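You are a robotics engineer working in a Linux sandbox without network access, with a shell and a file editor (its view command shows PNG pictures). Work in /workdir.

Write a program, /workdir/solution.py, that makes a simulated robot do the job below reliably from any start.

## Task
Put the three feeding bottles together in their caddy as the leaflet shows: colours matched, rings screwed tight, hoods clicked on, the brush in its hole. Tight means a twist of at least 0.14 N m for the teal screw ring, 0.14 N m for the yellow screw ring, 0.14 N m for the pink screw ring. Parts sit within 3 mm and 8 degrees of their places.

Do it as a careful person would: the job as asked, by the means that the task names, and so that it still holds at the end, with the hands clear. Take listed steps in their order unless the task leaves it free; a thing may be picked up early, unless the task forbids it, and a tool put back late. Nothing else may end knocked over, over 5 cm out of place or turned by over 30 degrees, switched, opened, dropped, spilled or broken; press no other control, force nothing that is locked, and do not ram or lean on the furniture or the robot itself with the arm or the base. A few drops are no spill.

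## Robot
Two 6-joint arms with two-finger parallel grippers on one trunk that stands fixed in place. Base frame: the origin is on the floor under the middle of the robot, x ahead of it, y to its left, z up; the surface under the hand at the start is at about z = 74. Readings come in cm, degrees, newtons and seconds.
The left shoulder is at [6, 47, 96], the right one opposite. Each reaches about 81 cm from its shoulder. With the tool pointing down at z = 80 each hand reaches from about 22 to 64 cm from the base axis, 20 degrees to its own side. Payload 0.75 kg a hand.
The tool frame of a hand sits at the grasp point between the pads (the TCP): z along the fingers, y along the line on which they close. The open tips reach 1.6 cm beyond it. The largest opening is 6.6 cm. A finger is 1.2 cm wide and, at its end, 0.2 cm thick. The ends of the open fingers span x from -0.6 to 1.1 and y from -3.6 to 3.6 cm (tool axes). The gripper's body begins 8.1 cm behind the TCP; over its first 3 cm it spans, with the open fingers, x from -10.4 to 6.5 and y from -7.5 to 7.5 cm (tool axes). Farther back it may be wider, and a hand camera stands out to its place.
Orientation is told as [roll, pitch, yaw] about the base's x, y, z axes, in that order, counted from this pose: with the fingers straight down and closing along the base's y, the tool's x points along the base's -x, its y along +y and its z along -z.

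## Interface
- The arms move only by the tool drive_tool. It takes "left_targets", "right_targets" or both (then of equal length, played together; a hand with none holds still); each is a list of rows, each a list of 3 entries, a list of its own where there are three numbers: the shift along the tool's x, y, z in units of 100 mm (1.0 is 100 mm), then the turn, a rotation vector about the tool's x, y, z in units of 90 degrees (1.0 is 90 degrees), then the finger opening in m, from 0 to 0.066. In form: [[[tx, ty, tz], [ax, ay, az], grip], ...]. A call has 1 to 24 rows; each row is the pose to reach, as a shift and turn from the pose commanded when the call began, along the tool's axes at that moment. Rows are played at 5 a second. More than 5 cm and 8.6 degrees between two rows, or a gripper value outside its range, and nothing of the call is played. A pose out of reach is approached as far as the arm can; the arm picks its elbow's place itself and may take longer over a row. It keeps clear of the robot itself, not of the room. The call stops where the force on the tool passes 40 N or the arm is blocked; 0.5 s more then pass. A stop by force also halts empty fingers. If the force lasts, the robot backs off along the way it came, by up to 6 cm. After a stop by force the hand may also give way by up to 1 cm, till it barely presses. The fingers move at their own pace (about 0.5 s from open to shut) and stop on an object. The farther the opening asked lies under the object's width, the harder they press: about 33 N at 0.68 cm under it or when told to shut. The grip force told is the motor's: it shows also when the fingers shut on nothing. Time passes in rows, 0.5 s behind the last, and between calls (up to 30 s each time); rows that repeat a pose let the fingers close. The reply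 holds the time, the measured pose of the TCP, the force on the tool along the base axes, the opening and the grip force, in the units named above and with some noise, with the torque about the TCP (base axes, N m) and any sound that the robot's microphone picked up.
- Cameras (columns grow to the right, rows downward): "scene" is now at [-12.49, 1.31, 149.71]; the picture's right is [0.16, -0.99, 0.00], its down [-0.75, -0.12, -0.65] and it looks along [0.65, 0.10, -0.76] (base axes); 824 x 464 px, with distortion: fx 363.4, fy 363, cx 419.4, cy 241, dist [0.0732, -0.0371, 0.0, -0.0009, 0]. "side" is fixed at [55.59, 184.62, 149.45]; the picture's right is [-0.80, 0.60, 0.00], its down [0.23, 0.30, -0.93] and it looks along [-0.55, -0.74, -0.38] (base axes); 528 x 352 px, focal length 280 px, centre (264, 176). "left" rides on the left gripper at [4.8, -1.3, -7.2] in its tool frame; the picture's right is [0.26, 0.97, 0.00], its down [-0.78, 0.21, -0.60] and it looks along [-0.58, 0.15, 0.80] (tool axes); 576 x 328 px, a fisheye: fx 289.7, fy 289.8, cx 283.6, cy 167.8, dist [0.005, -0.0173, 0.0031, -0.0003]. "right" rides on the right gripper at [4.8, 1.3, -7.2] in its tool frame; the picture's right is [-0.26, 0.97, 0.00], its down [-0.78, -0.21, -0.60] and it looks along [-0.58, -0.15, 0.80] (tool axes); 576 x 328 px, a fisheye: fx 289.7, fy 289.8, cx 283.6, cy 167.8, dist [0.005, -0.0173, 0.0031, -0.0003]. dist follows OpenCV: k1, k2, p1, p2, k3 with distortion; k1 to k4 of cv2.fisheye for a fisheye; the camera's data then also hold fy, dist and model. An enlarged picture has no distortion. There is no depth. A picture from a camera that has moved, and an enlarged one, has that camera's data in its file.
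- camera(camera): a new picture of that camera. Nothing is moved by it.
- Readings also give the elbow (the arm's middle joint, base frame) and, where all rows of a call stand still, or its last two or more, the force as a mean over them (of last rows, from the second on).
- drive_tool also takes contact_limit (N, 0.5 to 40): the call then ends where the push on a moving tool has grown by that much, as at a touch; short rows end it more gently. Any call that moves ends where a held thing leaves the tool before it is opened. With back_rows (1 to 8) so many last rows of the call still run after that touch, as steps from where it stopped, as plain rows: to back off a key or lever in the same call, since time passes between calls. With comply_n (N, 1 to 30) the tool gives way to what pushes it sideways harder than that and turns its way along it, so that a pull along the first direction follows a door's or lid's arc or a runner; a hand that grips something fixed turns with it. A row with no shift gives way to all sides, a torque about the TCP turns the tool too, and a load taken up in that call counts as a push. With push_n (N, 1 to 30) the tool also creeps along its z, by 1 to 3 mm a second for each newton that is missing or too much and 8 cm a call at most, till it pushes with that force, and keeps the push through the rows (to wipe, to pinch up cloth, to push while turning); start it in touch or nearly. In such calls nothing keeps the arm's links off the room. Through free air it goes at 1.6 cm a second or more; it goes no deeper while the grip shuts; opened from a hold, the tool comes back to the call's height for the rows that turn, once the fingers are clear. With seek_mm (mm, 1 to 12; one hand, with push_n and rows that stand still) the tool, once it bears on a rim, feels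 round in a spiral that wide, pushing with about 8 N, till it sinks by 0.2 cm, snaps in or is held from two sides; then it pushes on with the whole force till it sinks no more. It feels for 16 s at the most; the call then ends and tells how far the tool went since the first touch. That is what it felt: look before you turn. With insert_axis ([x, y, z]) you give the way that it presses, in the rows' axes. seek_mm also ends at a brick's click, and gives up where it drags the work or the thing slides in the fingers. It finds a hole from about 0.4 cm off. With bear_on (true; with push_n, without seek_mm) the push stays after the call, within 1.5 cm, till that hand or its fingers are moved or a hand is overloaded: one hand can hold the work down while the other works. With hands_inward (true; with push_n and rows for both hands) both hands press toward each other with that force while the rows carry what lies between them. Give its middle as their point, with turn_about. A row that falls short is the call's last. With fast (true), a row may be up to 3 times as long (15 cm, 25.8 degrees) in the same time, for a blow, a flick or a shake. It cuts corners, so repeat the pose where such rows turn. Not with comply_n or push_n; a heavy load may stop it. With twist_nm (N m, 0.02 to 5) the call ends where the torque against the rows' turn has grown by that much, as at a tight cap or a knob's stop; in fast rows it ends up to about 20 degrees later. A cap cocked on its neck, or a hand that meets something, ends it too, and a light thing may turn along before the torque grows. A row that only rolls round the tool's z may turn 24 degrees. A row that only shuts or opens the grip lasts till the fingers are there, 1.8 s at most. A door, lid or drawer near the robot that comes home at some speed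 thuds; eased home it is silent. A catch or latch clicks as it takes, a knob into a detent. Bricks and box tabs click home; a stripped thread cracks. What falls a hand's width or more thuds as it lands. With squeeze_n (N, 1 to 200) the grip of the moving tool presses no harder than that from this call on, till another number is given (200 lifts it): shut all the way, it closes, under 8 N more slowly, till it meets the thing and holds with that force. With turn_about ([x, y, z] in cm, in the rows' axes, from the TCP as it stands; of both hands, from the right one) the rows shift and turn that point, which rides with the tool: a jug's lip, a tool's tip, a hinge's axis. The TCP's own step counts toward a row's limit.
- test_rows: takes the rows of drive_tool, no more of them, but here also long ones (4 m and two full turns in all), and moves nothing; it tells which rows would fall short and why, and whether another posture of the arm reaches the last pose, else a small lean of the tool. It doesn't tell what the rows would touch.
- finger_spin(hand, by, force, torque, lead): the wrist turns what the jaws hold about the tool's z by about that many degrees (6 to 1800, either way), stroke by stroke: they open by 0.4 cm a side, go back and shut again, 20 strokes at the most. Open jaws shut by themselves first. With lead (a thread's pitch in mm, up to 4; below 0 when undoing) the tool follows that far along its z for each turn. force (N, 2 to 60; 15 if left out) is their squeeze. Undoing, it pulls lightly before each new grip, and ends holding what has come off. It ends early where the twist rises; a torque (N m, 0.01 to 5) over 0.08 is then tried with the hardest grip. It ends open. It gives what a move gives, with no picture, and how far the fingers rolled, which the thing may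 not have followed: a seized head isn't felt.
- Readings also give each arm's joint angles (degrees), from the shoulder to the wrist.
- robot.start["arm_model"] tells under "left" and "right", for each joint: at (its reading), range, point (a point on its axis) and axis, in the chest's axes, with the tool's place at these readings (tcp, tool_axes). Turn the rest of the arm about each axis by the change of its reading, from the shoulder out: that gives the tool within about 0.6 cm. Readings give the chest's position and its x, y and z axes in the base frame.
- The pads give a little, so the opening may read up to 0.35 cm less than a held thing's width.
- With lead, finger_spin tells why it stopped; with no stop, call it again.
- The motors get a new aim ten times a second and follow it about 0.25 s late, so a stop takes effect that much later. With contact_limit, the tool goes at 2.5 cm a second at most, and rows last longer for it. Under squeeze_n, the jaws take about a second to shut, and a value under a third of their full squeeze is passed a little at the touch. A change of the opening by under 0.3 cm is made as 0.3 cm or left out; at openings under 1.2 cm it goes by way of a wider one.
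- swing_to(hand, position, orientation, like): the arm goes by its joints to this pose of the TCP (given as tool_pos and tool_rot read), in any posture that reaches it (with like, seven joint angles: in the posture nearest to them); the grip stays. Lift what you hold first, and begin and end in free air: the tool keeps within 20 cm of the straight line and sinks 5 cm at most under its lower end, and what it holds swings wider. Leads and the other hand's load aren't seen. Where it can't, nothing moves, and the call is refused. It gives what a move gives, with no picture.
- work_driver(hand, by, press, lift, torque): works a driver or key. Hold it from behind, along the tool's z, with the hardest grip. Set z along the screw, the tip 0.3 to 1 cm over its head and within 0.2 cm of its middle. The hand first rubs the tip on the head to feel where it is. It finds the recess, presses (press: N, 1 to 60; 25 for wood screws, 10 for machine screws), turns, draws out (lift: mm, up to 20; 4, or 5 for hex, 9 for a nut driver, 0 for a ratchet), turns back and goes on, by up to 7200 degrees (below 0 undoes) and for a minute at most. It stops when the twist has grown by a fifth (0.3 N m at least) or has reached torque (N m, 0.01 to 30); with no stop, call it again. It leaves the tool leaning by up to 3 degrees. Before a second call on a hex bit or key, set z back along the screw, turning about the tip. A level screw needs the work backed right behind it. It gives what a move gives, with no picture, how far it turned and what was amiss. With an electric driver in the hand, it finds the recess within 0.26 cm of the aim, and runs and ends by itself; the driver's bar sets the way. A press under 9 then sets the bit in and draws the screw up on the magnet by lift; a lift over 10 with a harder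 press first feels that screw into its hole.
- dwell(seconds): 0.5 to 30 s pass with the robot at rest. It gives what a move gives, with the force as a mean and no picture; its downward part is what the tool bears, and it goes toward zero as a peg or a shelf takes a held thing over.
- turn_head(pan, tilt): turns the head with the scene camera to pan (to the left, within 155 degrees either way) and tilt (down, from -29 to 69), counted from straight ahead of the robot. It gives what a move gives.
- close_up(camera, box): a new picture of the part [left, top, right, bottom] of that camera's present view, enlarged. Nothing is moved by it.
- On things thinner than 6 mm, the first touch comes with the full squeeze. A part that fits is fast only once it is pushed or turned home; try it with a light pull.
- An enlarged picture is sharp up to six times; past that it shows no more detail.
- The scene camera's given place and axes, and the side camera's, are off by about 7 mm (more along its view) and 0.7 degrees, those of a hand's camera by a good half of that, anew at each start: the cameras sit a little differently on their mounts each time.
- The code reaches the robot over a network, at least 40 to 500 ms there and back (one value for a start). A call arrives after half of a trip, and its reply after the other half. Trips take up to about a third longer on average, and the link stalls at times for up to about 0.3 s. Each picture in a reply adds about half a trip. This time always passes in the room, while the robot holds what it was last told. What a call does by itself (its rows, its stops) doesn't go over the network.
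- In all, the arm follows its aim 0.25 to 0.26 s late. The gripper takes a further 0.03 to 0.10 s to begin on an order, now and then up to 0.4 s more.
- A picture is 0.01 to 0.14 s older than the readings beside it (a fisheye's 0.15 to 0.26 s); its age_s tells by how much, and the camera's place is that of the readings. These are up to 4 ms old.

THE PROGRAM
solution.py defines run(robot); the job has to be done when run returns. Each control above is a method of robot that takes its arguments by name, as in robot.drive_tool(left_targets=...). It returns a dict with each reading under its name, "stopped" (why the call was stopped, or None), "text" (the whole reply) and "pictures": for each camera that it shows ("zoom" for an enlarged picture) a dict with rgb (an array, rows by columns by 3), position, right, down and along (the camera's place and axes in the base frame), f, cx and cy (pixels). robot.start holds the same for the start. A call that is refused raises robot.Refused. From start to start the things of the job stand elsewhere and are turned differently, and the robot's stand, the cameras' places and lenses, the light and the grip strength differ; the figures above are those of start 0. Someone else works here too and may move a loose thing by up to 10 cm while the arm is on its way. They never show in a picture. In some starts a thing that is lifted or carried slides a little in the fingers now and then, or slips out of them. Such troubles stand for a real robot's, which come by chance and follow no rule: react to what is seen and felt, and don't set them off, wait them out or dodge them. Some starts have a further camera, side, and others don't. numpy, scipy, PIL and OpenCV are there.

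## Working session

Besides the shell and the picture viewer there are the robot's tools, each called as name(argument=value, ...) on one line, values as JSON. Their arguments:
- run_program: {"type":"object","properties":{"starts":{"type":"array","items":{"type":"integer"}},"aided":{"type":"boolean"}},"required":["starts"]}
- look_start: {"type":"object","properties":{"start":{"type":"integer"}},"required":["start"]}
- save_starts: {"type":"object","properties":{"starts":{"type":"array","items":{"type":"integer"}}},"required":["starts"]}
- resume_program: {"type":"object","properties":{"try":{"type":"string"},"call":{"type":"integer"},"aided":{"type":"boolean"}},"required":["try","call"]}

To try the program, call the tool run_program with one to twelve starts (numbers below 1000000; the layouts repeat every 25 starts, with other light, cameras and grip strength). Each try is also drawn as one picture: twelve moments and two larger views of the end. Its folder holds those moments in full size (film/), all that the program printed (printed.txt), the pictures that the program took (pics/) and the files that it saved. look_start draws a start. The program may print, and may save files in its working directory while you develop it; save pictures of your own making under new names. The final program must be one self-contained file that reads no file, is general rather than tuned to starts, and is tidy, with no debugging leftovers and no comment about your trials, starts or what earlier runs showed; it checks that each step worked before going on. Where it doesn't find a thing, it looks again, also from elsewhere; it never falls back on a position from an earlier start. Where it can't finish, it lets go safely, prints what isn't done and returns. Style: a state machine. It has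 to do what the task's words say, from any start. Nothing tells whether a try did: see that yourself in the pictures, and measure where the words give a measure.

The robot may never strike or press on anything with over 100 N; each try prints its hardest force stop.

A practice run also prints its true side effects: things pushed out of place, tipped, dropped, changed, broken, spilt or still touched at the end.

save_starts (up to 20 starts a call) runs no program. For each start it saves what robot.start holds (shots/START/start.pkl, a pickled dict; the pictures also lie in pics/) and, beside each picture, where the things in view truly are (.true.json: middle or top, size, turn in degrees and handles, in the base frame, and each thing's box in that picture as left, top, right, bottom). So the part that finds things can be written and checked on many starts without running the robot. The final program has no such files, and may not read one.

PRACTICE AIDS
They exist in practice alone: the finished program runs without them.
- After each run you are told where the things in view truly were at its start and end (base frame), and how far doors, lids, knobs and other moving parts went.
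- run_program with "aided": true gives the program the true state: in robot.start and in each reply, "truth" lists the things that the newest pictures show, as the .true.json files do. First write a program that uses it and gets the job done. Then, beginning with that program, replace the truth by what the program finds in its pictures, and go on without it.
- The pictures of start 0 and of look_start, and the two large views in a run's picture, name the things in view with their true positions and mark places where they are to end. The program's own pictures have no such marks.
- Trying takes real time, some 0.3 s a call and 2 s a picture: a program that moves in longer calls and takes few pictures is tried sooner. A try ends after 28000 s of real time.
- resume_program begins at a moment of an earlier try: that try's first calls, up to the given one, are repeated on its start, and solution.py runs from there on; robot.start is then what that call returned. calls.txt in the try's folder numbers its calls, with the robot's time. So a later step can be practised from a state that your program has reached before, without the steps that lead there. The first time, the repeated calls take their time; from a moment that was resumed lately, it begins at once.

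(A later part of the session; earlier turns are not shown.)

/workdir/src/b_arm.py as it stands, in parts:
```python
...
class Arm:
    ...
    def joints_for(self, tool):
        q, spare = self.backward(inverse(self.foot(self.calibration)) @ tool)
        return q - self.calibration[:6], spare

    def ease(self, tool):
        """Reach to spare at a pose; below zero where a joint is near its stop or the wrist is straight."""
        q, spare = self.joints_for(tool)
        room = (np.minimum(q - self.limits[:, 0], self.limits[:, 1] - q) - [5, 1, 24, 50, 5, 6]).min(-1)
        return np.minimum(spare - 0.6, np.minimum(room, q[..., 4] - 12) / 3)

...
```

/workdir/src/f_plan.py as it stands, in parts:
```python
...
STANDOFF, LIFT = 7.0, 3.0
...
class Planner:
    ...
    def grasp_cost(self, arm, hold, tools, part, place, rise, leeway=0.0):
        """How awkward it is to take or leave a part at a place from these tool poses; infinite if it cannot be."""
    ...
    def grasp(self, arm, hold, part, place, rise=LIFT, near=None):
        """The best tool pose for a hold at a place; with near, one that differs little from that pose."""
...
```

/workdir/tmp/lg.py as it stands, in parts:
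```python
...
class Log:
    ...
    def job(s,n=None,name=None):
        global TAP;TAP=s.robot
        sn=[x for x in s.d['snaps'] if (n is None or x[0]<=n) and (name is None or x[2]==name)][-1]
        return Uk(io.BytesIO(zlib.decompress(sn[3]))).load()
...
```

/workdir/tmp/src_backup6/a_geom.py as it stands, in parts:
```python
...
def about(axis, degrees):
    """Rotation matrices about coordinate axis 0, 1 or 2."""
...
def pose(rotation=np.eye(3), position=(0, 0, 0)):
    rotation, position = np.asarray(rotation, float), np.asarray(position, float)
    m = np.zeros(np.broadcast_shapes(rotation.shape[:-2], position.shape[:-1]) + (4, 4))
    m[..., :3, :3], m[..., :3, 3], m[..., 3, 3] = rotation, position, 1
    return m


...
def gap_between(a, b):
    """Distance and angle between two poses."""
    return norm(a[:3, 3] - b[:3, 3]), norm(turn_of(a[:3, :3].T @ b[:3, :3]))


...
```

```bash
cd /workdir; cat src/f_plan.py; cat src/x_dev.py; cat build.py
```

```text
# ---------------------------------------------------------------- planning

def hand_balls(arm, opening):
    """Balls (x, y, z, radius) in tool axes that fill the hand; those of its body include a margin."""
    balls = []
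    for z in (1.47, 1.0, 0.35, -0.6, -1.9, -3.6):
        back, inner, front, outer = finger_section(z)
        radius = (outer - inner) / 2
        balls += [[x, side * (opening / 2 + inner + radius), z, radius]
                  for x in np.linspace(back + radius, front - radius, 3) for side in (1, -1)]
    balls += [[x, side * (opening / 2 + 1.6), -6.3, 1.8] for x in (-1.6, 0.6) for side in (1, -1)]
    balls += [[x, y, -9.2, 2.0] for x in (-2.3, 1.3) for y in np.linspace(-6.3, 6.3, 7)]
    balls += [[5.1, -1.3 * arm.side, -7.5, 2.3], [3.8, -1.3 * arm.side, -10, 2.3]]
    balls += [[x, 0, -11.4, 3.4] for x in (-9.7, -7, -4)] + [[0, 0, z, 4.2] for z in (-13, -16.5, -20)]
    return np.array(balls)


class Hold:
    """A way to hold a part. The fingers close across its axis; slant is their angle from that axis.

    Their tips reach past the axis by depth. Where they come from the part's top they stay above its
    height low, from its bottom under high; with low equal to high they aim at that height."""

    def __init__(self, slant, roll, low, high, depth, width, play, cost, seats):
        axes = pointing(0, slant, roll)
        reach = depth * math.cos(math.radians(slant)) + 0.65 * math.sin(math.radians(slant)) * np.sign(90.1 - slant)
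        self.height = (low if slant <= 90 else high) + reach * (low != high)
        self.tool = pose(axes, self.height * UP - axes @ [0.2, 0, 1.6 - depth])
        self.slant, self.roll, self.width, self.cost, self.seats = slant, roll, width, cost, seats
        self.opening = min(width + play, FULL_OPENING)


def holds_on(low, high, depth, width, slants, best, cost=0.0, seats=(0, 180), play=1.8):
    return [Hold(slant, roll, low, high, depth, width, play, cost + abs(slant - best) / 25 + roll / 180,
                 roll in seats and slant < 80) for slant in slants for roll in (0, 180)]


def tight_holds(heights, width, slants, depth=0.5):
    return [hold for height in heights
            for hold in holds_on(height, height, depth, width, range(*slants, 5), 90, 3.0, (), 1.0)]


STEEP = (0, 15, 25, 35, 45, 55, 65)
HOLDS = {
    "bottle": (holds_on(4.9, 8.0, 1.5, 5.4, (25, 35, 45, 55, 65, 75, 90, 105, 120, 135), 40, seats=[0])
               + holds_on(2.5, 5.0, 1.2, 5.4, (45, 60, 75, 90, 105, 120, 130, 140), 90, 0.5, ())),
    "vent": (holds_on(6.56, 7.5, 0.7, VENT_CAP, STEEP, 25, play=1.1)
             + holds_on(6.35, 6.35, 0.7, 4.0, (30, 45, 60, 75, 90, 105, 120, 135), 75, 1.0, (), 1.4)
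             + holds_on(3.6, 3.6, 0.5, 0.8, (70, 80, 90, 100, 110, 120, 135), 90, 1.5, (), 1.3)),
    "teat": (holds_on(0.7, 1.4, 0.9, TEAT_WIDTH, STEEP, 25)
             + holds_on(0.15, 0.15, 0.7, 4.04, (60, 75, 90, 105, 120, 135), 100, 2.0, (), 1.4)),
    "ring": holds_on(0.35, 2.0, 0.9, 5.16, STEEP + (115, 135, 150), 25),
    "hood": holds_on(0.6, 3.0, 1.0, 5.1, STEEP + (115, 135, 150), 25),
    "brush": (holds_on(4.0, 6.0, 1.2, 1.2, (35, 45, 55, 65, 75), 40)
              + holds_on(5.6, 5.6, 0.45, 1.2, (50, 55, 60, 65, 70, 75, 90), 60, 2.0)),
}
# Shallower holds for getting a part out of a tight corner.
TIGHT_HOLDS = {
    "bottle": tight_holds((2.0, 4.0, 7.0), 5.4, (30, 150), 0.8),
    "vent": (tight_holds([7.3], VENT_CAP, (20, 70)) + tight_holds([6.35], 4.0, (20, 150))
             + tight_holds((2.5, 3.5, 4.2), 0.8, (55, 145), 0.4)),
    "teat": tight_holds([1.2], TEAT_WIDTH, (0, 70)) + tight_holds([0.15], 4.04, (40, 170)),
    "ring": tight_holds([1.5], 5.16, (0, 180), 0.6),
    "hood": tight_holds((1.6, 2.2), 5.1, (0, 180), 0.6),
    "brush": tight_holds((3.0, 5.0), 1.2, (40, 140)),
}
TURNING_HOLDS = holds_on(0.35, 2.0, 1.1, 5.16, range(0, 75, 10), 0, play=1.0)
PUSHING_HOLDS = holds_on(4.25, 5.0, 0, 0, STEEP, 0, play=0)
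STROKE_STEP, STROKE_ROWS = 7.5, 16
STANDOFF, LIFT = 7.0, 3.0
# The tilts at which a part may be set down on its way; the second, for a part that is not upright now.
RELAY_RESTS = {"bottle": (0, 90), "vent": (75,), "teat": (0, 113), "ring": (0, 90), "hood": (0, 90), "brush": (88,)}
RELAY_COST = 6.0
WHOLE_BOTTLE = Shape([(0, 0), (2.7, 0), (2.7, 14), (1.7, 15.4), (0, 15.4)])


class Planner:
    """Chooses holds, places to set a part down on its way, and paths."""

    def __init__(self, scene, arms):
        self.scene, self.arms = scene, arms

    def grasp_cost(self, arm, hold, tools, part, place, rise, leeway=0.0):
        """How awkward it is to take or leave a part at a place from these tool poses; infinite if it cannot be."""
        cost = np.full(len(tools), np.inf)
        able = np.flatnonzero((tools[:, 2, 2] < leeway - 0.2) & (arm.ease(tools) > -3 * leeway))
        if len(able):
            tools, balls = tools[able], hand_balls(arm, hold.opening)
            ease = arm.ease(np.stack([tools, backed(tools, STANDOFF), shifted(tools, rise * UP)])).min(0)
            points = apply(np.stack([backed(tools, d) for d in (0, 1.5, 3.5, 6)]), balls[:, :3])
            room = (self.scene.clearance(points, [part, "table", "mat"]) - balls[:, 3]).min((0, 2))
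            own = (BODIES[part.kind].distance(apply(inverse(place), points)) - balls[:, 3]).min((0, 2))
            ground = (self.scene.height(points[0]) - balls[:, 3]).min(1)
            awkward = (6 * np.maximum(1 - room, 0) ** 2 + 8 * np.maximum(0.25 - ground, 0)
                       + 20 * np.maximum(0.08 - own, 0) + np.maximum(1 - ease, 0)
                       + abs(arm.joints_for(tools)[0][:, 3]) / 80 + 2 * abs(tools[:, 2, 1]))
            possible = (ease > -3 * leeway) & (np.min([room, ground, own], 0) > -0.25 - leeway)
            cost[able] = np.where(possible, awkward, np.inf)
        return cost

    def grasps(self, part, place, holds, rise=LIFT, step=10):
        """For each arm and hold, the least cost of a grasp at a place."""
        around = place @ pose(about(2, np.arange(0, 360, step)))
        return np.array([[self.grasp_cost(arm, hold, around @ hold.tool, part, place, rise).min() + hold.cost / 2
                          for hold in holds] for arm in self.arms])

    def grasp(self, arm, hold, part, place, rise=LIFT, near=None):
        """The best tool pose for a hold at a place; with near, one that differs little from that pose."""
        tools = place @ pose(about(2, np.arange(0, 360, 2.5))) @ hold.tool
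        cost = self.grasp_cost(arm, hold, tools, part, place, rise, 0.15)
        if near is not None:
            cost += norm(turn_of(tools[:, :3, :3] @ near[:3, :3].T)) / 12
        if not np.isfinite(cost.min()):
            raise Setback(f"there is no room for the {arm.name} hand at the {part}")
        return tools[cost.argmin()]

    def widest(self, arm, tool, part, least):
        """The widest opening with which the fingers have as much room round a part as with the least."""
        tools, openings = np.stack([backed(tool, d) for d in (0, 1.5, 3.5)]), np.linspace(FULL_OPENING, least, 5)
        rooms = []
        for opening in openings:
            balls = hand_balls(arm, opening)
            ground = self.scene.height(apply(tool, balls[:, :3])) - balls[:, 3]
            rooms.append([min(self.room(balls, tools, [part, "table", "mat"]).min(), 0.8), min(ground.min(), 0.3)])
        return openings[np.argmax(np.all(np.array(rooms) > np.array(rooms[-1]) - 0.05, 1))]

    def best_hold(self, part, holds):
        """The arm and the hold that serve best at a part where it is."""
        costs = self.grasps(part, part.pose, holds)
        i, j = np.unravel_index(costs.argmin(), costs.shape)
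        return self.arms[i], holds[j]

    def resting_place(self, arm, hold, part, origin):
        """A free place on which a held part can be put down as it is held, or else the one it came from."""
        places = self.free_places(part, 8)
        costs = [self.grasps(part, place, [hold])[self.arms.index(arm), 0] for place in places]
        return places[np.argmin(costs)] if np.isfinite(min(costs, default=np.inf)) else origin

    def stroke(self, ring):
        """The best arm and hold for turning a ring, and the tool poses of its longest clockwise stroke."""
        around = ring.pose @ pose(about(2, -np.arange(0, 360, STROKE_STEP)))
        best, most = None, 0
        for arm, hold in itertools.product(self.arms, TURNING_HOLDS):
            tools = around @ hold.tool
            fine = (self.grasp_cost(arm, hold, tools, ring, ring.pose, -1.5) < 3) & (arm.ease(tools) > 0.5)
            fine &= abs(arm.joints_for(tools)[0][:, 4]) > 25
            runs = np.cumprod([np.roll(fine, -k) for k in range(STROKE_ROWS + 1)], 0).sum(0)
            firsts = np.flatnonzero(runs == runs.max())
            merit = STROKE_STEP * (runs.max() - 1) - hold.slant - hold.roll / 9
            if runs.max() > 4 and (best is None or merit > most):
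                best, most = (arm, hold, np.roll(tools, -firsts[len(firsts) // 2], 0)[:runs.max()]), merit
        if best is None:
            raise Setback(f"there is no room to turn the {ring}")
        return best

    def openings(self, part):
        """The holds that come into question for a part as it lies, and their costs for each arm."""
        holds = HOLDS[part.kind]
        costs = self.grasps(part, part.pose, holds, step=5)
        if costs.min() > 5:
            tight = self.grasps(part, part.pose, TIGHT_HOLDS[part.kind], step=5)
            best = np.argsort(tight.min(0))[:10]
            holds, costs = holds + [TIGHT_HOLDS[part.kind][k] for k in best], np.c_[costs, tight[:, best]]
        return holds, costs

    def free_places(self, part, count):
        """Poses in which a part can be set down with room round it, on so many spots, the roomiest first."""
        scene = self.scene
        spots = np.array([scene.spot(x, y) for x in np.arange(-19, 2, 1.0) for y in np.arange(-32, 29, 1.0)])
        room = scene.clearance(spots + UP, [part, "table", "mat"], 8.0)
        merit = room - 0.04 * norm((spots - [40, 0, 0])[:, :2]) - 0.5 * (scene.local(spots)[:, 0] < -17.5)
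        places, upright, apart = [], part.pose[2, 2] > 0.7 and part.kind != "bottle", np.full(len(spots), 9.0)
        for _ in range(count):
            best = np.argmax(merit + np.where(apart < 4, -np.inf, apart))
            apart = np.minimum(apart, norm(spots - spots[best]))
            for tilt in RELAY_RESTS[part.kind][:1 if upright else 2]:
                for azimuth in range(0, 360, 30) if tilt else [0]:
                    place = resting(part.kind, spots[best], tilt, azimuth)
                    skin = apply(place, SKINS[part.kind])
                    if (scene.clearance(skin, [part, "table", "mat"]).min() > 1.0
                            and scene.local(skin)[:, 0].min() > MAT_LOW[0]):
                        places.append(place)
        return places

    def walled_in(self, part, seats):
        """Whether the bottles, once they stand at their seats, would be in the way of taking a part."""
        posts, now = self.scene.posts, self.openings(part)[1].min()
        self.scene.posts = posts + [(WHOLE_BOTTLE, seat) for seat in seats]
        later = self.openings(part)[1].min()
        self.scene.posts = posts
        return later > now + 2

    def first_move(self, part, seat, rise, shunned, aside=False):
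        """The first move of the cheapest way to a seat: (arm, hold, place to put the part), or None.

        shunned lists the arms and holds that have failed. With aside, that move only sets the part down in the open."""
        holds, start = self.openings(part)
        start += [[shunned.count((arm, hold)) * 3 for hold in holds] for arm in self.arms]
        places = [seat]
        costs = [self.grasps(part, seat, holds, rise) + [0 if hold.seats else np.inf for hold in holds]]
        for count in range(0, 26, 5):
            places[1:] = self.free_places(part, count)
            costs += [self.grasps(part, place, holds) for place in places[len(costs):]]
            steps = np.array([(cost + costs).min((1, 2)) for cost in costs]) + RELAY_COST
            onward = np.r_[0, np.full(len(places) - 1, np.inf)]
            for _ in range(3):
                onward = np.minimum(onward, (steps + onward).min(1))
            total = start + costs + onward[:, None, None]
            total[0] += np.inf if aside else 0
            if total.min() < RELAY_COST + 2 + count or np.isinf(start.min() + costs[0].min()):
                break
        k, i, j = np.unravel_index(total.argmin(), total.shape)
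        return (self.arms[i], holds[j], places[k]) if np.isfinite(total.min()) else None

    # -- paths and places to look from

    def room(self, balls, tools, without=()):
        """How near balls that ride with the tool come to anything, for each tool pose."""
        return (self.scene.clearance(apply(tools, balls[:, :3]), without) - balls[:, 3]).min(-1)

    def route(self, arm, goal, balls, without=()):
        """Joint angles to pass on the way to a goal. The arm rears up at the shoulder as far as it needs to."""
        start, end = arm.q, arm.joints_for(goal)[0]
        ends = self.room(balls, arm.tool_at(np.array([start, end])), without)
        rear = np.array([0, -1.0, 0, 0, 0, 0])
        best, most = None, -np.inf
        for first, last in sorted(itertools.product((0, 5, 11, 18, 27, 38, 50), repeat=2), key=sum):
            corners = [start] + [start + first * rear] * (first > 0) + [end + last * rear] * (last > 0) + [end]
            tools = arm.tool_at(np.vstack([np.linspace(a, b, int(abs(b - a).max() / 2.5) + 2)
                                           for a, b in zip(corners, corners[1:])]))
            away = norm(tools[:, None, :3, 3] - tools[[0, -1], :3, 3])
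            wanted = np.minimum((np.minimum(ends, 1.0) - 0.3 + 0.15 * away).min(1), 1.5)
            spare = (self.room(balls, tools, without) - wanted).min()
            if spare > most:
                best, most = corners[1:], spare
            if spare > 0:
                break
        return best

    def viewpoints(self, arm, target, distances, balls, rolls=(0,), without=()):
        """Tool poses with room round them that look at a target, and the camera's places there."""
        tools = np.vstack([looking_at(arm, target, distance, np.arange(-180, 180, 10), tilt, roll)
                           for distance in distances for tilt in range(0, 70, 10) for roll in rolls])
        tools = tools[(arm.ease(tools) > 0.3) & (abs(arm.joints_for(tools)[0][:, 3]) < 70)]
        tools = tools[self.room(balls, tools, without) > 1.5]
        return tools, (tools @ arm.camera_mount())[:, :3, 3]

    def lookouts(self, arm, tool, balls, target, without=()):
        """Tool poses much like one, with room round them, that have a target somewhere in their picture."""
        sights = unit([[x, y, 1] for x in (-0.45, 0, 0.45) for y in (-0.7, -0.35, 0, 0.35, 0.7)])
        targets = apply(arm.mount, np.vstack([distance * sights for distance in (19, 26)]))
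        tools = np.vstack([pose(axes, target - targets @ axes.T)
                           for axes in tool[:3, :3] @ about(1, np.array([-30, -15, 0, 15, 30]))])
        tools = tools[(arm.ease(tools) > 0.3) & (tools[:, 2, 2] < -0.2)]
        return tools[self.room(balls, tools, without) > 1.2] if len(tools) else tools

    def overview(self, arm, target, distance, swing, slope=0.6):
        """A tool pose that looks down on a target from the arm's side of it, swung round it by an angle."""
        for farther in (0, -6, 6, 14, 24):
            tools, eyes = self.viewpoints(arm, target, [distance + farther], hand_balls(arm, arm.gap))
            if len(tools):
                outward = about(2, swing) @ unit((target - arm.shoulder) * [1, 1, 0])
                return tools[np.argmin(angle(target - eyes, slope * outward - UP))]
        raise Setback(f"the {arm.name} hand finds no place to look from")


import pickle, time, traceback, base64, zlib, copy
np.set_printoptions(linewidth=200, suppress=True, precision=2)
CAP = globals().get("CAP", 3000)
class Tap:
    def __init__(s, robot, first=0): s._r, s.n, s.start, s.t, s.log, s.truth = robot, first, robot.start, 0, [], {}
    def __getattr__(s, name):
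        f = getattr(s._r, name)
        if name == 'Refused': return f
        def call(**kw):
            s.n += 1
            if s.t > CAP: raise KeyboardInterrupt('time cap')
            r = f(**kw)
            s.t = r.get('time', s.t)
            s.log.append((s.n, name, {k: (v if not k.endswith('targets') else len(v)) for k, v in kw.items()}, {k: v for k, v in r.items() if k not in ('pictures',)}))
            return r
        return call
DEV = dict(views={}, snaps=[], notes=[])
_vi = View.__init__
def _view_init(self, arm, picture):
    _vi(self, arm, picture); self.number = arm.robot.n
    DEV['views'][self.number] = dict(hand=arm.name, q=self.q, gap=self.gap, lens=self.lens, cal=arm.calibration.copy(), white=arm.white.copy())
View.__init__ = _view_init
def note(*a):
    DEV['notes'].append(f"[{TAP.n} {TAP.t:.0f}s] " + ' '.join(str(x) for x in a))
class Pk(pickle.Pickler):
    def persistent_id(s, o):
        if isinstance(o, Tap): return ('robot',)
        if isinstance(o, Shape):
            for k, v in globals().items():
                if v is o: return ('global', k)
        if isinstance(o, Hold):
            for k, v in HOLDS.items():
                if o in v: return ('hold', k, v.index(o))
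        if isinstance(o, type) and o.__name__ in ('Sighting', 'Job', 'Arm', 'Scene', 'Planner', 'Part', 'View', 'Hold') : return ('global', o.__name__)
        if isinstance(o, np.ndarray) and o.size > 50000: return ('none',)
class Uk(pickle.Unpickler):
    def persistent_load(s, p):
        return {'robot': lambda: TAP, 'global': lambda: globals()[p[1]], 'hold': lambda: HOLDS[p[1]][p[2]], 'none': lambda: None}[p[0]]()
View.__getstate__ = lambda s: {k: v for k, v in s.__dict__.items() if k in ('arm', 'lens', 'q', 'gap', 'number', 'tool', 'camera', 'eye')}
Arm.__getstate__ = lambda s: {k: (v if k != 'reply' else None) for k, v in s.__dict__.items()}
import io
def snap(job, name):
    b = io.BytesIO(); Pk(b).dump(job); DEV['snaps'].append((TAP.n, TAP.t, name, zlib.compress(b.getvalue())))
def unsnap(b): return Uk(io.BytesIO(zlib.decompress(b))).load()
def dev_save():
    st = dict(TAP.start); st['pictures'] = {h: dict(st['pictures'][h], rgb=np.zeros((328, 576, 0))) for h in HANDS}
    pickle.dump(dict(DEV, start=st, log=TAP.log), open('log.pkl', 'wb'))
    open('notes.txt', 'w').write('\n'.join(DEV['notes']) + '\n')
def _watch(name):
    f = getattr(Job, name)
    def g(self):
        snap(self, name); note('STATE', name, getattr(self, 'part', '') or '')
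        try: return f(self)
        except (Setback, TAP.Refused) as e: note('SETBACK', e); raise
    g.__name__ = name
    setattr(Job, name, g)
import inspect
for _n, _f in list(vars(Job).items()):
    if inspect.isfunction(_f) and _f.__code__.co_argcount == 1 and _n not in ('run',) and _f.__code__.co_firstlineno >= Job.begin.__code__.co_firstlineno * 0 and _n in STATES: _watch(_n)
def run(robot):
    global TAP
    TAP = Tap(robot, RESUME[0] if RESUME else 0); t0 = time.process_time()
    if RESUME:
        TAP.start = dict(robot.start); TAP.start.update(RESUME[3])
        job = unsnap(RESUME[2]); job.begin = getattr(job, RESUME[1])
        for a in job.arms: a.reply = robot.start
        for p in job.scene.parts:
            pass
        job.views = []
    else: job = Job(TAP)
    try: job.run()
    except BaseException: print(traceback.format_exc()[-1500:])
    finally:
        job.__dict__.pop('begin', None); snap(job, 'end'); dev_save(); print(f'calls {TAP.n} time {TAP.t:.0f} cpu {time.process_time() - t0:.0f} views {len(DEV["views"])} rss {__import__("resource").getrusage(0).ru_maxrss // 1024}')
_send = Arm.send
def _logged(self, aims, **o):
    r = _send(self, aims, **o)
    DEV.setdefault('aims', []).append((TAP.n, self.name, np.array(aims[-1]), self.q.copy(), r))
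    return r
Arm.send = _logged
import sys,glob,re,pickle,base64,zlib
src=''.join(open(f).read() for f in sorted(glob.glob('/workdir/src/[a-w]_*.py')))
args=sys.argv[1:]
if 'final' in args:
    open('/workdir/solution.py','w').write(re.sub(r'\n *note\(.*\)  # dev','',src));sys.exit()
extra=''.join(open(f'/workdir/src/{a}').read() for a in args if a.endswith('.py'));args=[a for a in args if not a.endswith('.py')]
body=src[src.index('    # -- states'):]
states=re.findall(r'    def (\w+)\(self\):',body+extra)
res='None'
if args:
    d=pickle.load(open(glob.glob(f'/workdir/runs/{args[0]}*')[0]+'/log.pkl','rb'))
    s=[s for s in d['snaps'] if s[0]==int(args[1]) and (len(args)<4 or s[2]==args[3])][0]
    print('resume',s[:3])
    blob=pickle.dumps((s[0],args[2] if len(args)>2 else s[2],s[3],{k:d['start'][k] for k in ('pictures','arm_model')}))
    res=f'__import__("pickle").loads(__import__("base64").b64decode({base64.b64encode(blob)!r}))'
open('/workdir/solution.py','w').write(src+extra+f'\nSTATES={states!r}\nRESUME={res}\n'+open('/workdir/src/x_dev.py').read())
```

```bash
cd /workdir/tmp; export OMP_NUM_THREADS=1 OPENBLAS_NUM_THREADS=1; cat > t60.py <<'E'
from lg import *
L=Log(27,90)
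for n in range(760,776):
    if n in L.calls:
        c=L.calls[n];r=c[3];print(n,c[1],c[2],r.get('right_joint angles'),r.get('right_tool_pos'),r.get('right_tool_rot'),r.get('stopped'))
for a in L.d['aims']:
    if 760<=a[0]<=775: print(a)
print()
for n in range(903,916):
    if n in L.calls:
        c=L.calls[n];r=c[3];print(n,c[1],c[2],r.get('right_joint angles'),r.get('right_tool_pos'),r.get('right_contact_force'),r.get('right_torque'),r.get('right_finger_gap'),r.get('stopped'))
E
python3 t60.py; grep -n "90" ../runs/027_start90/printed.txt | head; cat ../runs/027_start90/printed.txt | tail
```

```text
760 drive_tool {'left_targets': 4} [-0.8, -25.0, 0.0, 103.6, 0.6, 103.8, 1.7] [27.32, -47.08, 111.65] [0.5, 2.4, -2.4] None
761 drive_tool {'right_targets': 22} [52.0, 20.1, 0.0, 99.9, 1.0, 61.4, 153.6] [31.29, -14.22, 87.18] [-1.4, -0.9, -102.1] None
762 dwell {'seconds': 0.5} [52.0, 20.1, 0.0, 99.9, 1.0, 61.4, 153.6] [31.28, -14.21, 87.15] [-1.4, -0.9, -102.2] None
763 close_up {'camera': 'right', 'box': [199, 0, 368, 158]} None None None None
764 drive_tool {'right_targets': 11} [71.1, 35.7, 0.0, 90.1, -30.3, 76.0, 164.3] [28.44, -11.56, 82.94] [19.2, -29.7, -85.1] None
765 dwell {'seconds': 0.5} [71.1, 35.8, 0.0, 90.0, -30.3, 76.0, 164.3] [28.45, -11.55, 82.94] [19.2, -29.7, -85.1] None
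766 close_up {'camera': 'right', 'box': [174, 0, 381, 182]} None None None None
767 drive_tool {'right_targets': 4} [68.9, 38.5, 0.0, 93.0, -32.4, 70.7, 168.6] [29.88, -13.13, 79.6] [20.9, -29.2, -88.2] None
768 dwell {'seconds': 0.5} [68.9, 38.5, 0.0, 93.0, -32.4, 70.7, 168.6] [29.89, -13.15, 79.58] [20.9, -29.3, -88.2] None
769 close_up {'camera': 'right', 'box': [150, 0, 416, 239]} None None None None
771 dwell {'seconds': 1.0} [68.9, 38.6, 0.0, 93.1, -32.4, 70.7, 168.6] [29.88, -13.18, 79.55] [20.9, -29.3, -88.2] None
772 drive_tool {'right_targets': 4, 'squeeze_n': 200} [68.9, 38.6, 0.0, 93.1, -32.4, 70.7, 168.6] [29.88, -13.2, 79.53] [20.9, -29.4, -88.1] None
773 drive_tool {'right_targets': 7} [73.1, 35.1, 0.0, 86.1, -29.1, 80.8, 166.1] [27.27, -9.98, 85.21] [20.7, -28.7, -88.0] None
774 drive_tool {'right_targets': 22} [79.6, -15.6, 0.0, 115.2, -17.5, 73.3, 66.2] [17.06, -18.66, 102.53] [-1.1, -18.5, 17.5] None
775 dwell {'seconds': 0.5} [79.6, -15.7, 0.0, 115.3, -17.5, 73.3, 66.2] [17.03, -18.68, 102.55] [-1.1, -18.5, 17.6] None
(760, 'left', array([  0.52, -25.79, 103.03,  -0.95, 102.76,  -2.72]), array([  0.66, -25.31, 103.16,  -1.34, 102.58,  -2.4 ]), None)
(761, 'right', array([ 52.23,  19.53,  99.53,   0.8 ,  61.69, 154.3 ]), array([ 51.94,  20.08,  99.9 ,   0.97,  61.41, 153.6 ]), None)
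(764, 'right', array([ 71.58,  35.32,  89.65, -30.65,  76.77, 164.92]), array([ 71.13,  35.69,  90.12, -30.28,  76.01, 164.3 ]), None)
(767, 'right', array([ 69.01,  37.62,  93.68, -32.72,  70.83, 169.09]), array([ 68.92,  38.49,  93.01, -32.39,  70.71, 168.6 ]), None)
(772, 'right', array([ 69.01,  37.62,  93.68, -32.72,  70.83, 169.09]), array([ 68.89,  38.57,  93.08, -32.41,  70.71, 168.6 ]), None)
(773, 'right', array([ 73.28,  32.78,  85.61, -29.06,  81.35, 165.95]), array([ 73.1 ,  35.08,  86.09, -29.11,  80.8 , 166.1 ]), None)
(774, 'right', array([ 80.17, -17.18, 115.28, -17.61,  73.37,  66.41]), array([ 79.59, -15.57, 115.2 , -17.51,  73.29,  66.2 ]), None)

903 drive_tool {'right_targets': 4, 'squeeze_n': 200} [31.3, 56.9, 0.0, 38.1, 28.9, 76.0, -69.6] [53.82, -7.01, 87.48] [-8.2, -4.8, 0.7] [0.07, -0.09, -0.08] 4.97 None
904 drive_tool {'right_targets': 4} [31.3, 56.9, 0.0, 38.0, 28.7, 76.0, -69.5] [53.8, -7.0, 87.43] [3.8, 1.6, 31.3] [0.13, 0.04, 0.08] 4.97 None
905 drive_tool {'right_targets': 6, 'twist_nm': 0.21000000000000002} [37.3, 42.2, 0.0, 65.8, 11.0, 46.4, -20.5] [53.46, -7.29, 87.16] [13.2, 9.2, 22.1] [0.07, 0.01, 0.26] 4.97 None
906 drive_tool {'right_targets': 3} [37.3, 43.0, 0.0, 64.7, 11.3, 46.4, -19.0] [53.8, -7.06, 87.09] [-7.7, -7.3, 6.2] [-0.23, -0.05, -0.05] 4.97 None
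907 drive_tool {'right_targets': 4} [37.3, 43.5, 0.0, 64.7, 11.3, 46.4, -19.1] [53.73, -7.08, 86.51] [-4.8, -4.1, 1.3] [-0.03, 0.04, 0.01] 6.16 None
908 drive_tool {'right_targets': 7} [31.3, 57.0, 0.0, 37.9, 28.6, 75.8, -69.1] [53.88, -6.98, 87.35] [-13.5, -7.2, -0.7] [-0.07, -0.14, -0.02] 6.16 None
909 drive_tool {'right_targets': 1} [31.3, 56.8, 0.0, 38.6, 28.9, 75.2, -69.4] [53.84, -6.93, 87.29] [17.6, 10.4, -1.4] [-0.17, 0.07, 0.09] 6.16 None
910 drive_tool {'right_targets': 4, 'squeeze_n': 200} [31.5, 56.7, 0.0, 38.1, 28.7, 75.8, -69.3] [53.74, -6.79, 87.62] [-1.1, -0.1, -2.8] [0.0, -0.11, -0.02] 4.97 None
911 drive_tool {'right_targets': 4} [31.3, 56.9, 0.0, 38.4, 29.1, 75.9, -69.8] [53.71, -6.96, 87.35] [3.2, 1.8, 2.7] [-0.11, 0.07, -0.06] 4.97 stopped in row 4 (right hand): the force on the tool passed its limit at 40 N (the readings are from after the stop); the commanded pose is now the measured one
912 swing_to {'hand': 'right', 'position': [54.05632640747115, -6.75236417951108, 89.30469722921495], 'orientation': [1.184323093684069, -30.728473478924197, 96.2635960362966], 'like': [31.30463796802352, 55.38409329820313, 0.0, 37.81463195145908, 29.1065117514638, 75.80919973146277, -69.80000000000001]} [31.3, 56.9, 0.0, 38.3, 29.0, 76.0, -69.8] [53.7, -6.99, 87.37] [5.2, 3.1, -0.7] [-0.09, 0.11, 0.09] 4.97 None
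913 dwell {'seconds': 1.0} [31.3, 56.9, 0.0, 38.2, 29.0, 76.1, -69.8] [53.71, -6.99, 87.38] [-0.9, -1.0, -1.4] [-0.03, 0.06, 0.04] 4.97 None
914 drive_tool {'right_targets': 4, 'squeeze_n': 200} [31.3, 56.9, 0.0, 38.1, 29.0, 76.1, -69.8] [53.74, -6.98, 87.43] [-6.4, -3.5, -1.2] [0.09, -0.07, -0.07] 6.58 None
915 drive_tool {'right_targets': 8} [28.0, 51.0, 0.0, 37.7, 28.7, 83.2, -69.9] [54.33, -10.48, 93.56] [2.4, 0.7, -4.3] [0.17, -0.12, -0.04] 6.58 None
Setback: the right arm was stopped: stopped in row 7 (right hand): the held thing left the tool; the commanded pose is now the measured one
Setback: there is no room for the left hand at the tan teat
Setback: row 1 steps farther than a row can; nothing moved
Setback: the right arm was stopped: stopped in row 4 (right hand): the force on the tool passed its limit at 40 N (the readings are from after the stop); the commanded pose is now the measured one
The three bottles and the brush are in the caddy.
calls 1153 time 2042 cpu 124 views 198 rss 266
```

```bash
cd /workdir/tmp; export OMP_NUM_THREADS=1 OPENBLAS_NUM_THREADS=1; cat > t61.py <<'E'
from lg import *
L=Log(27,90)
j=L.job(771,'recover');arm=j.arm;print(arm.limits,arm.q,j.hold.slant,j.hold.roll)
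t=j.planner.grasp(arm,j.hold,j.part,j.part.pose,near=arm.tool)
print(gap_between(t,arm.tool),arm.joints_for(t))
tools = j.part.pose @ pose(about(2, np.arange(0, 360, 2.5))) @ j.hold.tool
cost = j.planner.grasp_cost(arm, j.hold, tools, j.part, j.part.pose, LIFT, 0.15)
for k in range(len(tools)):
    d=gap_between(tools[k],arm.tool)[1]
    if np.isfinite(cost[k]) or d<15: print(k,round(d),cost[k],arm.joints_for(tools[k])[0],arm.ease(tools[k]))
E
python3 t61.py; grep -n "grasp(" ../src/*.py
```

```text
[[-175.  175.]
 [-104.   70.]
 [   2.  178.]
 [-175.  175.]
 [-105.  126.]
 [-175.  175.]] [ 68.9   38.52  93.02 -32.39  70.71 168.6 ] 25 0
(np.float64(3.1214302743918747), np.float64(57.28731134425149)) (array([  57.64,   39.53,   91.03,  -11.26,   67.59, -157.51]), np.float64(14.001698961374466))
41 177 3.8033002765083226 [  49.11   24.32  125.52   51.15   11.02 -108.26] -0.32528386903576373
42 175 3.0881366717549623 [  48.8    24.44  124.83   46.96   12.51 -106.61] 0.1714459015716372
43 172 2.358344874489671 [  48.52   24.58  124.12   43.55   14.03 -105.71] 0.6756880514074565
44 170 1.7987051784014745 [  48.27   24.74  123.38   40.66   15.55 -105.3 ] 1.184573753090292
45 167 1.5521144531717632 [  48.05   24.92  122.63   38.15   17.09 -105.25] 1.6961706613221896
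46 165 1.2934601816381928 [  47.85   25.12  121.85   35.92   18.63 -105.45] 2.2090774336599623
47 162 1.0223631069696744 [  47.69   25.33  121.06   33.9    20.17 -105.85] 2.7222141375516067
48 160 0.9263282289593018 [  47.55   25.56  120.25   32.06   21.7  -106.4 ] 3.234706946958712
49 157 1.1187058263323097 [  47.44   25.8   119.42   30.35   23.24 -107.06] 3.7458211001930692
50 155 1.4755502963734586 [  47.36   26.06  118.58   28.75   24.76 -107.82] 4.254919918805133
51 152 1.7876525105504035 [  47.3    26.33  117.73   27.25   26.28 -108.66] 4.761438574092867
52 150 1.9036960825153133 [  47.27   26.62  116.87   25.83   27.79 -109.55] 5.264866553197334
53 147 1.7636956006034152 [  47.27   26.92  116.     24.47   29.29 -110.5 ] 5.764735454488362
54 145 1.4113340518502686 [  47.28   27.23  115.12   23.17   30.78 -111.5 ] 6.260610164973016
55 142 0.9788914596800983 [  47.33   27.55  114.24   21.92   32.26 -112.53] 6.752082258394104
56 140 0.6531117383676998 [  47.39   27.89  113.35   20.71   33.72 -113.6 ] 7.238764901658726
57 137 0.5744585533070826 [  47.48   28.23  112.46   19.54   35.16 -114.69] 7.720288821445171
58 135 0.5355727834589357 [  47.59   28.58  111.57   18.41   36.59 -115.82] 8.196299042454173
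59 132 0.4964783191464728 [  47.71   28.95  110.68   17.31   38.   -116.96] 8.666452207490686
60 130 0.45718046066554324 [  47.86   29.31  109.79   16.23   39.39 -118.13] 9.130414351930161
61 127 0.41769070726460666 [  48.03   29.69  108.91   15.17   40.76 -119.32] 9.587859045306567
62 125 0.37802576328571746 [  48.21   30.07  108.03   14.14   42.12 -120.53] 10.038465839131627
63 122 0.33820673643225896 [  48.42   30.45  107.16   13.12   43.45 -121.75] 10.481918977673063
64 120 0.29825848159609947 [  48.64   30.84  106.29   12.12   44.75 -122.99] 10.917906340393351
65 117 0.25820905618588236 [  48.87   31.24  105.43   11.14   46.04 -124.24] 11.346118593021695
66 115 0.21808926176051946 [  49.12   31.63  104.59   10.17   47.3  -125.51] 11.766248530030289
67 112 0.23077832074523646 [  49.39   32.03  103.75    9.2    48.53 -126.79] 12.177990595397093
68 110 1.3173017107339622 [  49.67   32.42  102.93    8.25   49.74 -128.09] 12.192105623016692
69 107 3.761922785388894 [  49.96   32.82  102.13    7.31   50.93 -129.4 ] 12.059859581840463
70 105 7.41294892127903 [  50.26   33.22  101.33    6.37   52.08 -130.72] 11.927938223411685
82 75 9.436524935027842 [  54.67   37.6    93.57   -4.69   63.44 -147.35] 7.216069540282443
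83 72 5.7864993533368505 [  55.08   37.91   93.11   -5.62   64.15 -148.79] 6.736510677957786
84 70 2.9620254677645628 [  55.5    38.21   92.67   -6.55   64.82 -150.23] 6.255106210891181
85 67 1.166046425447717 [  55.92   38.5    92.27   -7.48   65.46 -151.68] 5.77207650117514
86 65 0.5399133475818513 [  56.35   38.78   91.91   -8.42   66.05 -153.14] 5.287653203600144
87 62 0.5717336492853167 [  56.77   39.04   91.58   -9.36   66.6  -154.59] 4.802078933828578
88 60 0.6033442250150074 [  57.21   39.29   91.28  -10.31   67.12 -156.05] 4.315606754682885
89 57 0.7329342287073346 [  57.64   39.53   91.03  -11.26   67.59 -157.51] 3.8284994896646745
90 55 1.111515467347735 [  58.07   39.75   90.81  -12.21   68.02 -158.98] 3.3410288751379276
91 52 1.5343235777572017 [  58.51   39.95   90.63  -13.17   68.4  -160.44] 2.8534745650741513
92 50 2.011417465314307 [  58.95   40.14   90.48  -14.14   68.74 -161.9 ] 2.366123004733481
93 47 2.276217344426393 [  59.39   40.32   90.38  -15.1    69.05 -163.36] 1.8792661920095195
94 45 2.3545345204849957 [  59.82   40.48   90.31  -16.08   69.3  -164.82] 1.3932003472629333
95 42 2.706124592480643 [  60.26   40.62   90.28  -17.06   69.52 -166.28] 0.9082245141909956
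96 40 3.0577689133686197 [  60.7    40.75   90.3   -18.04   69.69 -167.73] 0.42463911552275135
106 15 inf [ 64.92  41.13  92.51 -28.21  69.18 178.19] -3.062827387518894
107 12 inf [ 65.32  41.08  92.94 -29.26  68.92 176.84] -2.613366412271508
108 10 inf [ 65.71  41.02  93.39 -30.33  68.62 175.51] -2.1685215860139806
109 7 inf [ 66.1   40.94  93.88 -31.4   68.28 174.19] -1.7284993712854562
110 5 inf [ 66.48  40.85  94.39 -32.47  67.92 172.88] -1.2934940070122138
111 2 inf [ 66.85  40.74  94.94 -33.56  67.52 171.59] -0.8636874100892177
112 1 5.588110748300454 [ 67.21  40.62  95.52 -34.66  67.08 170.32] -0.43924917781772405
113 3 6.539829691882287 [ 67.57  40.49  96.12 -35.77  66.62 169.06] -0.020336677027832668
114 5 7.817661492442276 [ 67.91  40.34  96.75 -36.89  66.13 167.82] 0.3929047958454153
115 8 9.312789563732126 [ 68.25  40.18  97.41 -38.02  65.61 166.6 ] 0.8003418006728017
116 10 11.124301194579358 [ 68.57  40.01  98.09 -39.17  65.06 165.39] 1.2018525033499923
117 13 13.148306324480831 [ 68.89  39.83  98.8  -40.33  64.49 164.21] 1.5973264077306528
../src/f_plan.py:109:    def grasp(self, arm, hold, part, place, rise=LIFT, near=None):
../src/g_job.py:412:        tool = self.planner.grasp(arm, self.hold, part, part.pose)
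../src/g_job.py:419:        tool = self.planner.grasp(arm, self.hold, part, part.pose, near=tool)
../src/g_job.py:430:        self.slide(backed(self.planner.grasp(arm, hold, part, part.pose, near=arm.tool), 3.2))
../src/g_job.py:433:        tool, self.origin = self.planner.grasp(arm, hold, part, part.pose, near=arm.tool), part.pose
../src/g_job.py:455:            near = shifted(self.planner.grasp(arm, self.hold, part, self.place, rise), rise * UP)
../src/g_job.py:459:            near = shifted(self.planner.grasp(arm, self.hold, part, self.place, rise, near), rise * UP)
../src/g_job.py:467:        self.slide(shifted(self.planner.grasp(self.arm, self.hold, self.part, self.place, 0, self.arm.tool), -0.1 * UP), 0.5)
../src/g_job.py:478:            tool = self.planner.grasp(arm, self.hold, part, self.place, 0, near=arm.tool)
../src/g_job.py:549:        tool = self.planner.grasp(self.arm, self.hold, hood, hood.pose)
../src/g_job.py:605:        self.travel(arm, shifted(self.planner.grasp(arm, self.hold, part, self.place), LIFT * UP))
../src/x_wob.py:40:        tool = shifted(self.planner.grasp(arm, self.hold, part, self.place, 0, near=arm.tool), [*offset, 0])
```

```bash
cd /workdir; grep -n -B8 -A8 "SETBACK" runs/027_start92/notes.txt | cut -c1-170 | tail -90;  for s in 80 81 96; do echo == $s; grep -n -B6 -A3 "no room" runs/027_start$s/notes.txt | cut -c1-170; done
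```

```text
180-[458 805s] peck 0.3 miss 0 lag 0.47 [ 0.13 -0.03  0.77] [1.2, 0.3, 7.5]
181-[461 808s] in hand [0.35 0.   2.37] [-0.24  0.01 -0.97] moved [-0.04  0.01 -0.09] 2.2 share 0.86 gap 2.61
182-[462 811s] line up [ 0.07  0.01 -0.11] 0.10655801290664613 0.19695824701992376
183-[463 812s] peck 0.3 miss 0 lag 0.40 [ 0.04 -0.15  0.7 ] [-5.1, 2.9, 6.2]
184-[466 815s] in hand [ 0.37 -0.    2.18] [-0.26  0.01 -0.97] moved [ 0.01 -0.   -0.19] 1.2 share 0.91 gap 2.61
185-[467 818s] line up [-0.03 -0.02 -0.13] 0.1271073688824771 0.17386501894049952
186-[468 819s] peck 0.3 miss 0 lag 0.59 [ 0.22 -0.06  0.89] [0.1, 0.9, 8.3]
187-[471 822s] in hand [2.38 0.11 1.21] [-0.59 -0.04 -0.81] moved [ 2.01  0.11 -0.97] 21.3 share 0.16 gap 2.7
188:[471 822s] SETBACK the tan teat is not in the hand
189-[471 822s] STATE recover tan teat
190-[472 827s] STATE release tan teat
191-[476 832s] in place? tan teat [-0.02  0.08  0.4 ] across 0.14 tilt 5.6 share 0.64 cover 0.96 sight 1.00
192-[476 832s] STATE choose tan teat
193-[476 832s] STATE review tan teat
194-[483 845s] caddy [array([-0.02,  0.03,  0.  ]), array([-0.06, -0.02,  0.01])]
195-[483 845s] in place? tan teat [0.06 0.   0.29] across 0.27 tilt 1.7 share 0.17 cover 0.70 sight 2.00
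196-[483 845s] in place? tan teat [-0.12  0.21  0.15] across 0.28 tilt 0.5 share 0.49 cover 0.95 sight 2.00
--
420-[1039 1774s] in place? teal hood [ 0.03 -0.02 -0.01] across 0.04 tilt 1.4 share 0.34 cover 0.89 sight 2.00
421-[1039 1774s] in place? yellow hood [ 0.    0.1  -0.01] across 0.09 tilt 1.6 share 0.36 cover 0.88 sight 2.00
422-[1039 1774s] in place? pink hood [0.08 0.02 0.02] across 0.08 tilt 1.2 share 0.41 cover 0.89 sight 1.99
423-[1039 1774s] STATE choose pink hood
424-[1039 1774s] move orange brush right 35 0 1.2 hole 2 [53.79 -8.57 75.7 ]
425-[1039 1774s] STATE inspect orange brush
426-[1044 1788s] follow orange brush [38.23 -8.87 74.99] [0.1  0.08 0.99] moved [-0.2  -0.31 -0.09] share 0.78 cover 0.97 sight 1.00
427-[1047 1793s] follow orange brush [38.29 -8.82 75.15] [0.1  0.08 0.99] moved [0.07 0.06 0.16] share 0.45 cover 0.62 sight 0.88
428:[1047 1793s] SETBACK the orange brush is not where it was
429-[1047 1793s] STATE recover orange brush
430-[1050 1798s] STATE search orange brush
431-[1056 1809s] search orange brush True [38.73 -8.27 78.73] lost []
432-[1056 1809s] STATE choose orange brush
433-[1056 1809s] move orange brush right 35 0 1.2 hole 2 [53.79 -8.57 75.7 ]
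434-[1056 1809s] STATE inspect orange brush
435-[1060 1821s] follow orange brush [38.18 -8.84 74.96] [0.1  0.08 0.99] moved [-0.16 -0.28 -0.06] share 0.77 cover 0.97 sight 1.00
436-[1063 1826s] follow orange brush [38.22 -8.8  75.11] [0.11 0.08 0.99] moved [0.06 0.05 0.15] share 0.47 cover 0.63 sight 0.85
437:[1063 1826s] SETBACK the orange brush is not where it was
438-[1063 1826s] STATE recover orange brush
439-[1066 1831s] STATE search orange brush
440-[1072 1842s] search orange brush True [38.75 -8.29 78.72] lost []
441-[1072 1842s] STATE choose orange brush
442-[1072 1842s] move orange brush right 35 0 1.2 hole 2 [53.79 -8.57 75.7 ]
443-[1072 1842s] STATE inspect orange brush
444-[1076 1854s] follow orange brush [38.18 -8.87 74.94] [0.11 0.08 0.99] moved [-0.18 -0.27 -0.07] share 0.73 cover 0.94 sight 0.97
445-[1079 1859s] follow orange brush [38.23 -8.83 75.09] [0.11 0.08 0.99] moved [0.06 0.05 0.15] share 0.46 cover 0.63 sight 0.86
446:[1079 1859s] SETBACK the orange brush is not where it was
447-[1079 1859s] STATE recover orange brush
448-[1082 1864s] STATE search orange brush
449-[1088 1875s] search orange brush True [38.71 -8.28 78.73] lost []
450-[1088 1875s] STATE choose orange brush
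451-[1088 1875s] move orange brush right 35 0 1.2 hole 2 [53.79 -8.57 75.7 ]
452-[1088 1875s] STATE inspect orange brush
453-[1092 1887s] follow orange brush [38.2  -8.86 74.94] [0.1  0.08 0.99] moved [-0.13 -0.28 -0.08] share 0.77 cover 0.95 sight 0.97
454-[1095 1892s] follow orange brush [38.23 -8.83 75.04] [0.1  0.08 0.99] moved [0.04 0.03 0.1 ] share 0.45 cover 0.64 sight 0.85
== 80
370-[943 1668s] follow yellow hood [ 30.12 -11.5   74.43] [-0.32  0.02  0.95] moved [-0.14 -0.02 -0.03] share 0.48 cover 0.93 sight 1.00
371-[943 1668s] STATE take yellow hood
372-[946 1671s] follow yellow hood [ 30.14 -11.52  74.48] [-0.32  0.02  0.95] moved [ 0.04 -0.03  0.06] share 0.48 cover 0.91 sight 1.00
373-[950 1676s] gripped 4.98 of 5.1 [0.03 0.1  0.05]
374-[953 1679s] in hand [ 0.82 -0.04  2.23] [-0.36  0.02 -0.93] moved [-0.11 -0.04 -0.05] 4.1 share 0.66 gap 4.98
375-[953 1679s] STATE carry yellow hood
376:[953 1679s] SETBACK there is no room for the right hand at the yellow hood
377-[953 1679s] STATE recover yellow hood
378-[954 1683s] STATE set_aside yellow hood
379-[956 1693s] STATE set_down yellow hood
== 81
456-[1180 2175s] follow yellow hood [ 46.86 -39.    74.13] [-0.   -0.33  0.94] moved [-0.04  0.44  0.03] share 0.47 cover 0.74 sight 1.00
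457-[1180 2175s] STATE take yellow hood
458-[1183 2178s] follow yellow hood [ 46.87 -38.88  74.13] [-0.01 -0.35  0.94] moved [ 0.    0.08 -0.02] share 0.39 cover 0.76 sight 1.00
459-[1187 2184s] gripped 5.02 of 5.1 [-0.16 -0.16 -0.15]
460-[1190 2187s] in hand [0.91 0.1  1.98] [-0.26 -0.09 -0.96] moved [-0.47  0.1   0.13] 21.1 share 0.75 gap 5.02
461-[1190 2187s] STATE carry yellow hood
462:[1190 2187s] SETBACK there is no room for the right hand at the yellow hood
463-[1190 2187s] STATE recover yellow hood
464-[1191 2189s] STATE set_aside yellow hood
465-[1192 2191s] STATE set_down yellow hood
== 96
38-[203 424s] STATE release teal bottle
39-[207 430s] in place? teal bottle [ 0.25 -0.11  0.05] across 0.25 tilt 2.1 share 0.54 cover 0.98 sight 0.70
40-[207 430s] STATE choose teal bottle
41-[207 430s] move yellow bottle left 45 0 5.4 hole 1 [53.8   6.92 75.7 ]
42-[207 430s] STATE inspect yellow bottle
43-[210 437s] follow yellow bottle [58.2  43.55 76.42] [-0.05  1.   -0.05] moved [ 0.04  0.03 -0.32] share 0.76 cover 0.93 sight 1.00
44:[210 437s] SETBACK there is no room for the left hand at the yellow bottle
45-[210 437s] STATE recover yellow bottle
46-[213 443s] STATE search yellow bottle
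47-[219 454s] search yellow bottle True [58.03 45.78 76.76] lost []
```

```bash
cd /workdir/tmp; export OMP_NUM_THREADS=1 OPENBLAS_NUM_THREADS=1; cat sh.py; python3 sh.py 27 92 3 450 1044o 1047o 1047m; sed -n 454,475p ../runs/027_start92/notes.txt | cut -c1-170
```

```text
from lg import *
# usage: sh.py run start cols size n... (suffix o: overlay of next snapshot)
L=Log(sys.argv[1],sys.argv[2]);ims=[]
for a in sys.argv[5:]:
    n=int(a.rstrip('om'));S=[x for x in L.d['snaps'] if x[0]>=n][0];j=L.job(S[0],S[2]);v=L.view(n,j)
    if a[-1]=='o':
        if j.held is not None: j.part.pose=v.tool@j.held
        im=overlay(v,j.scene,.15)
    elif a[-1]=='m': im=painted(v)[::-1,::-1]
    else: im=v.rgb[::-1,::-1]
    im=np.ascontiguousarray(im);cv2.putText(im,a,(5,30),0,1,(0,0,255),2);ims.append(im)
grid(ims,int(sys.argv[3]),size=int(sys.argv[4]))
[1095 1892s] follow orange brush [38.23 -8.83 75.04] [0.1  0.08 0.99] moved [0.04 0.03 0.1 ] share 0.45 cover 0.64 sight 0.85
[1095 1892s] STATE take orange brush
[1098 1895s] follow orange brush [38.91 -8.34 75.12] [-0.  0.  1.] moved [0.29 0.21 0.12] share 0.57 cover 0.89 sight 0.89
[1104 1902s] gripped 1.02 of 1.2 [-0.01 -0.05  0.07]
[1107 1904s] in hand [ 3.32 -0.01  4.88] [-0.57 -0.   -0.82] moved [ 0.02 -0.01  0.03] 0.0 share 0.84 gap 1.02
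[1107 1904s] STATE carry orange brush
[1111 1913s] caddy? 99 [ 0.04 -0.    0.21]
[1114 1916s] in hand [ 3.38 -0.03  4.92] [-0.57  0.   -0.82] moved [ 0.06 -0.02  0.05] 0.2 share 0.73 gap 1.05
[1114 1916s] STATE insert orange brush
[1115 1918s] line up [0.11 0.03 0.03] -0.02872275567378324 0.25060831455905414
[1116 1920s] line up [-0.1   0.02 -0.07] 0.06906571166221909 0.20765311898169728
[1117 1922s] line up [ 0.15 -0.11  0.05] -0.054177453798430975 0.3064596414182609
[1118 1924s] peck 1.5 miss 0 lag 0.23 [ 0.15 -0.05  1.73] [-3.4, -2.3, 2.1]
[1119 1926s] peck -0.2 miss 0 lag 0.05 [ 0.19 -0.02  0.05] [-2.8, -2.6, 5.6]
[1119 1926s] STATE release orange brush
[1123 1931s] in place? orange brush [0.24 0.08 0.13] across 0.27 tilt 1.3 share 0.78 cover 0.90 sight 0.82
[1123 1931s] STATE choose orange brush
[1123 1931s] STATE review orange brush
[1130 1945s] caddy [array([-0.05,  0.  ,  0.04]), array([-0.04,  0.01,  0.06])]
[1130 1945s] in place? teal hood [0.01 0.01 0.05] across 0.05 tilt 1.7 share 0.38 cover 0.88 sight 1.45
[1130 1945s] in place? yellow hood [-0.    0.11  0.01] across 0.09 tilt 1.6 share 0.35 cover 0.87 sight 2.00
[1130 1945s] in place? pink hood [0.09 0.03 0.05] across 0.11 tilt 1.4 share 0.39 cover 0.89 sight 1.99
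```

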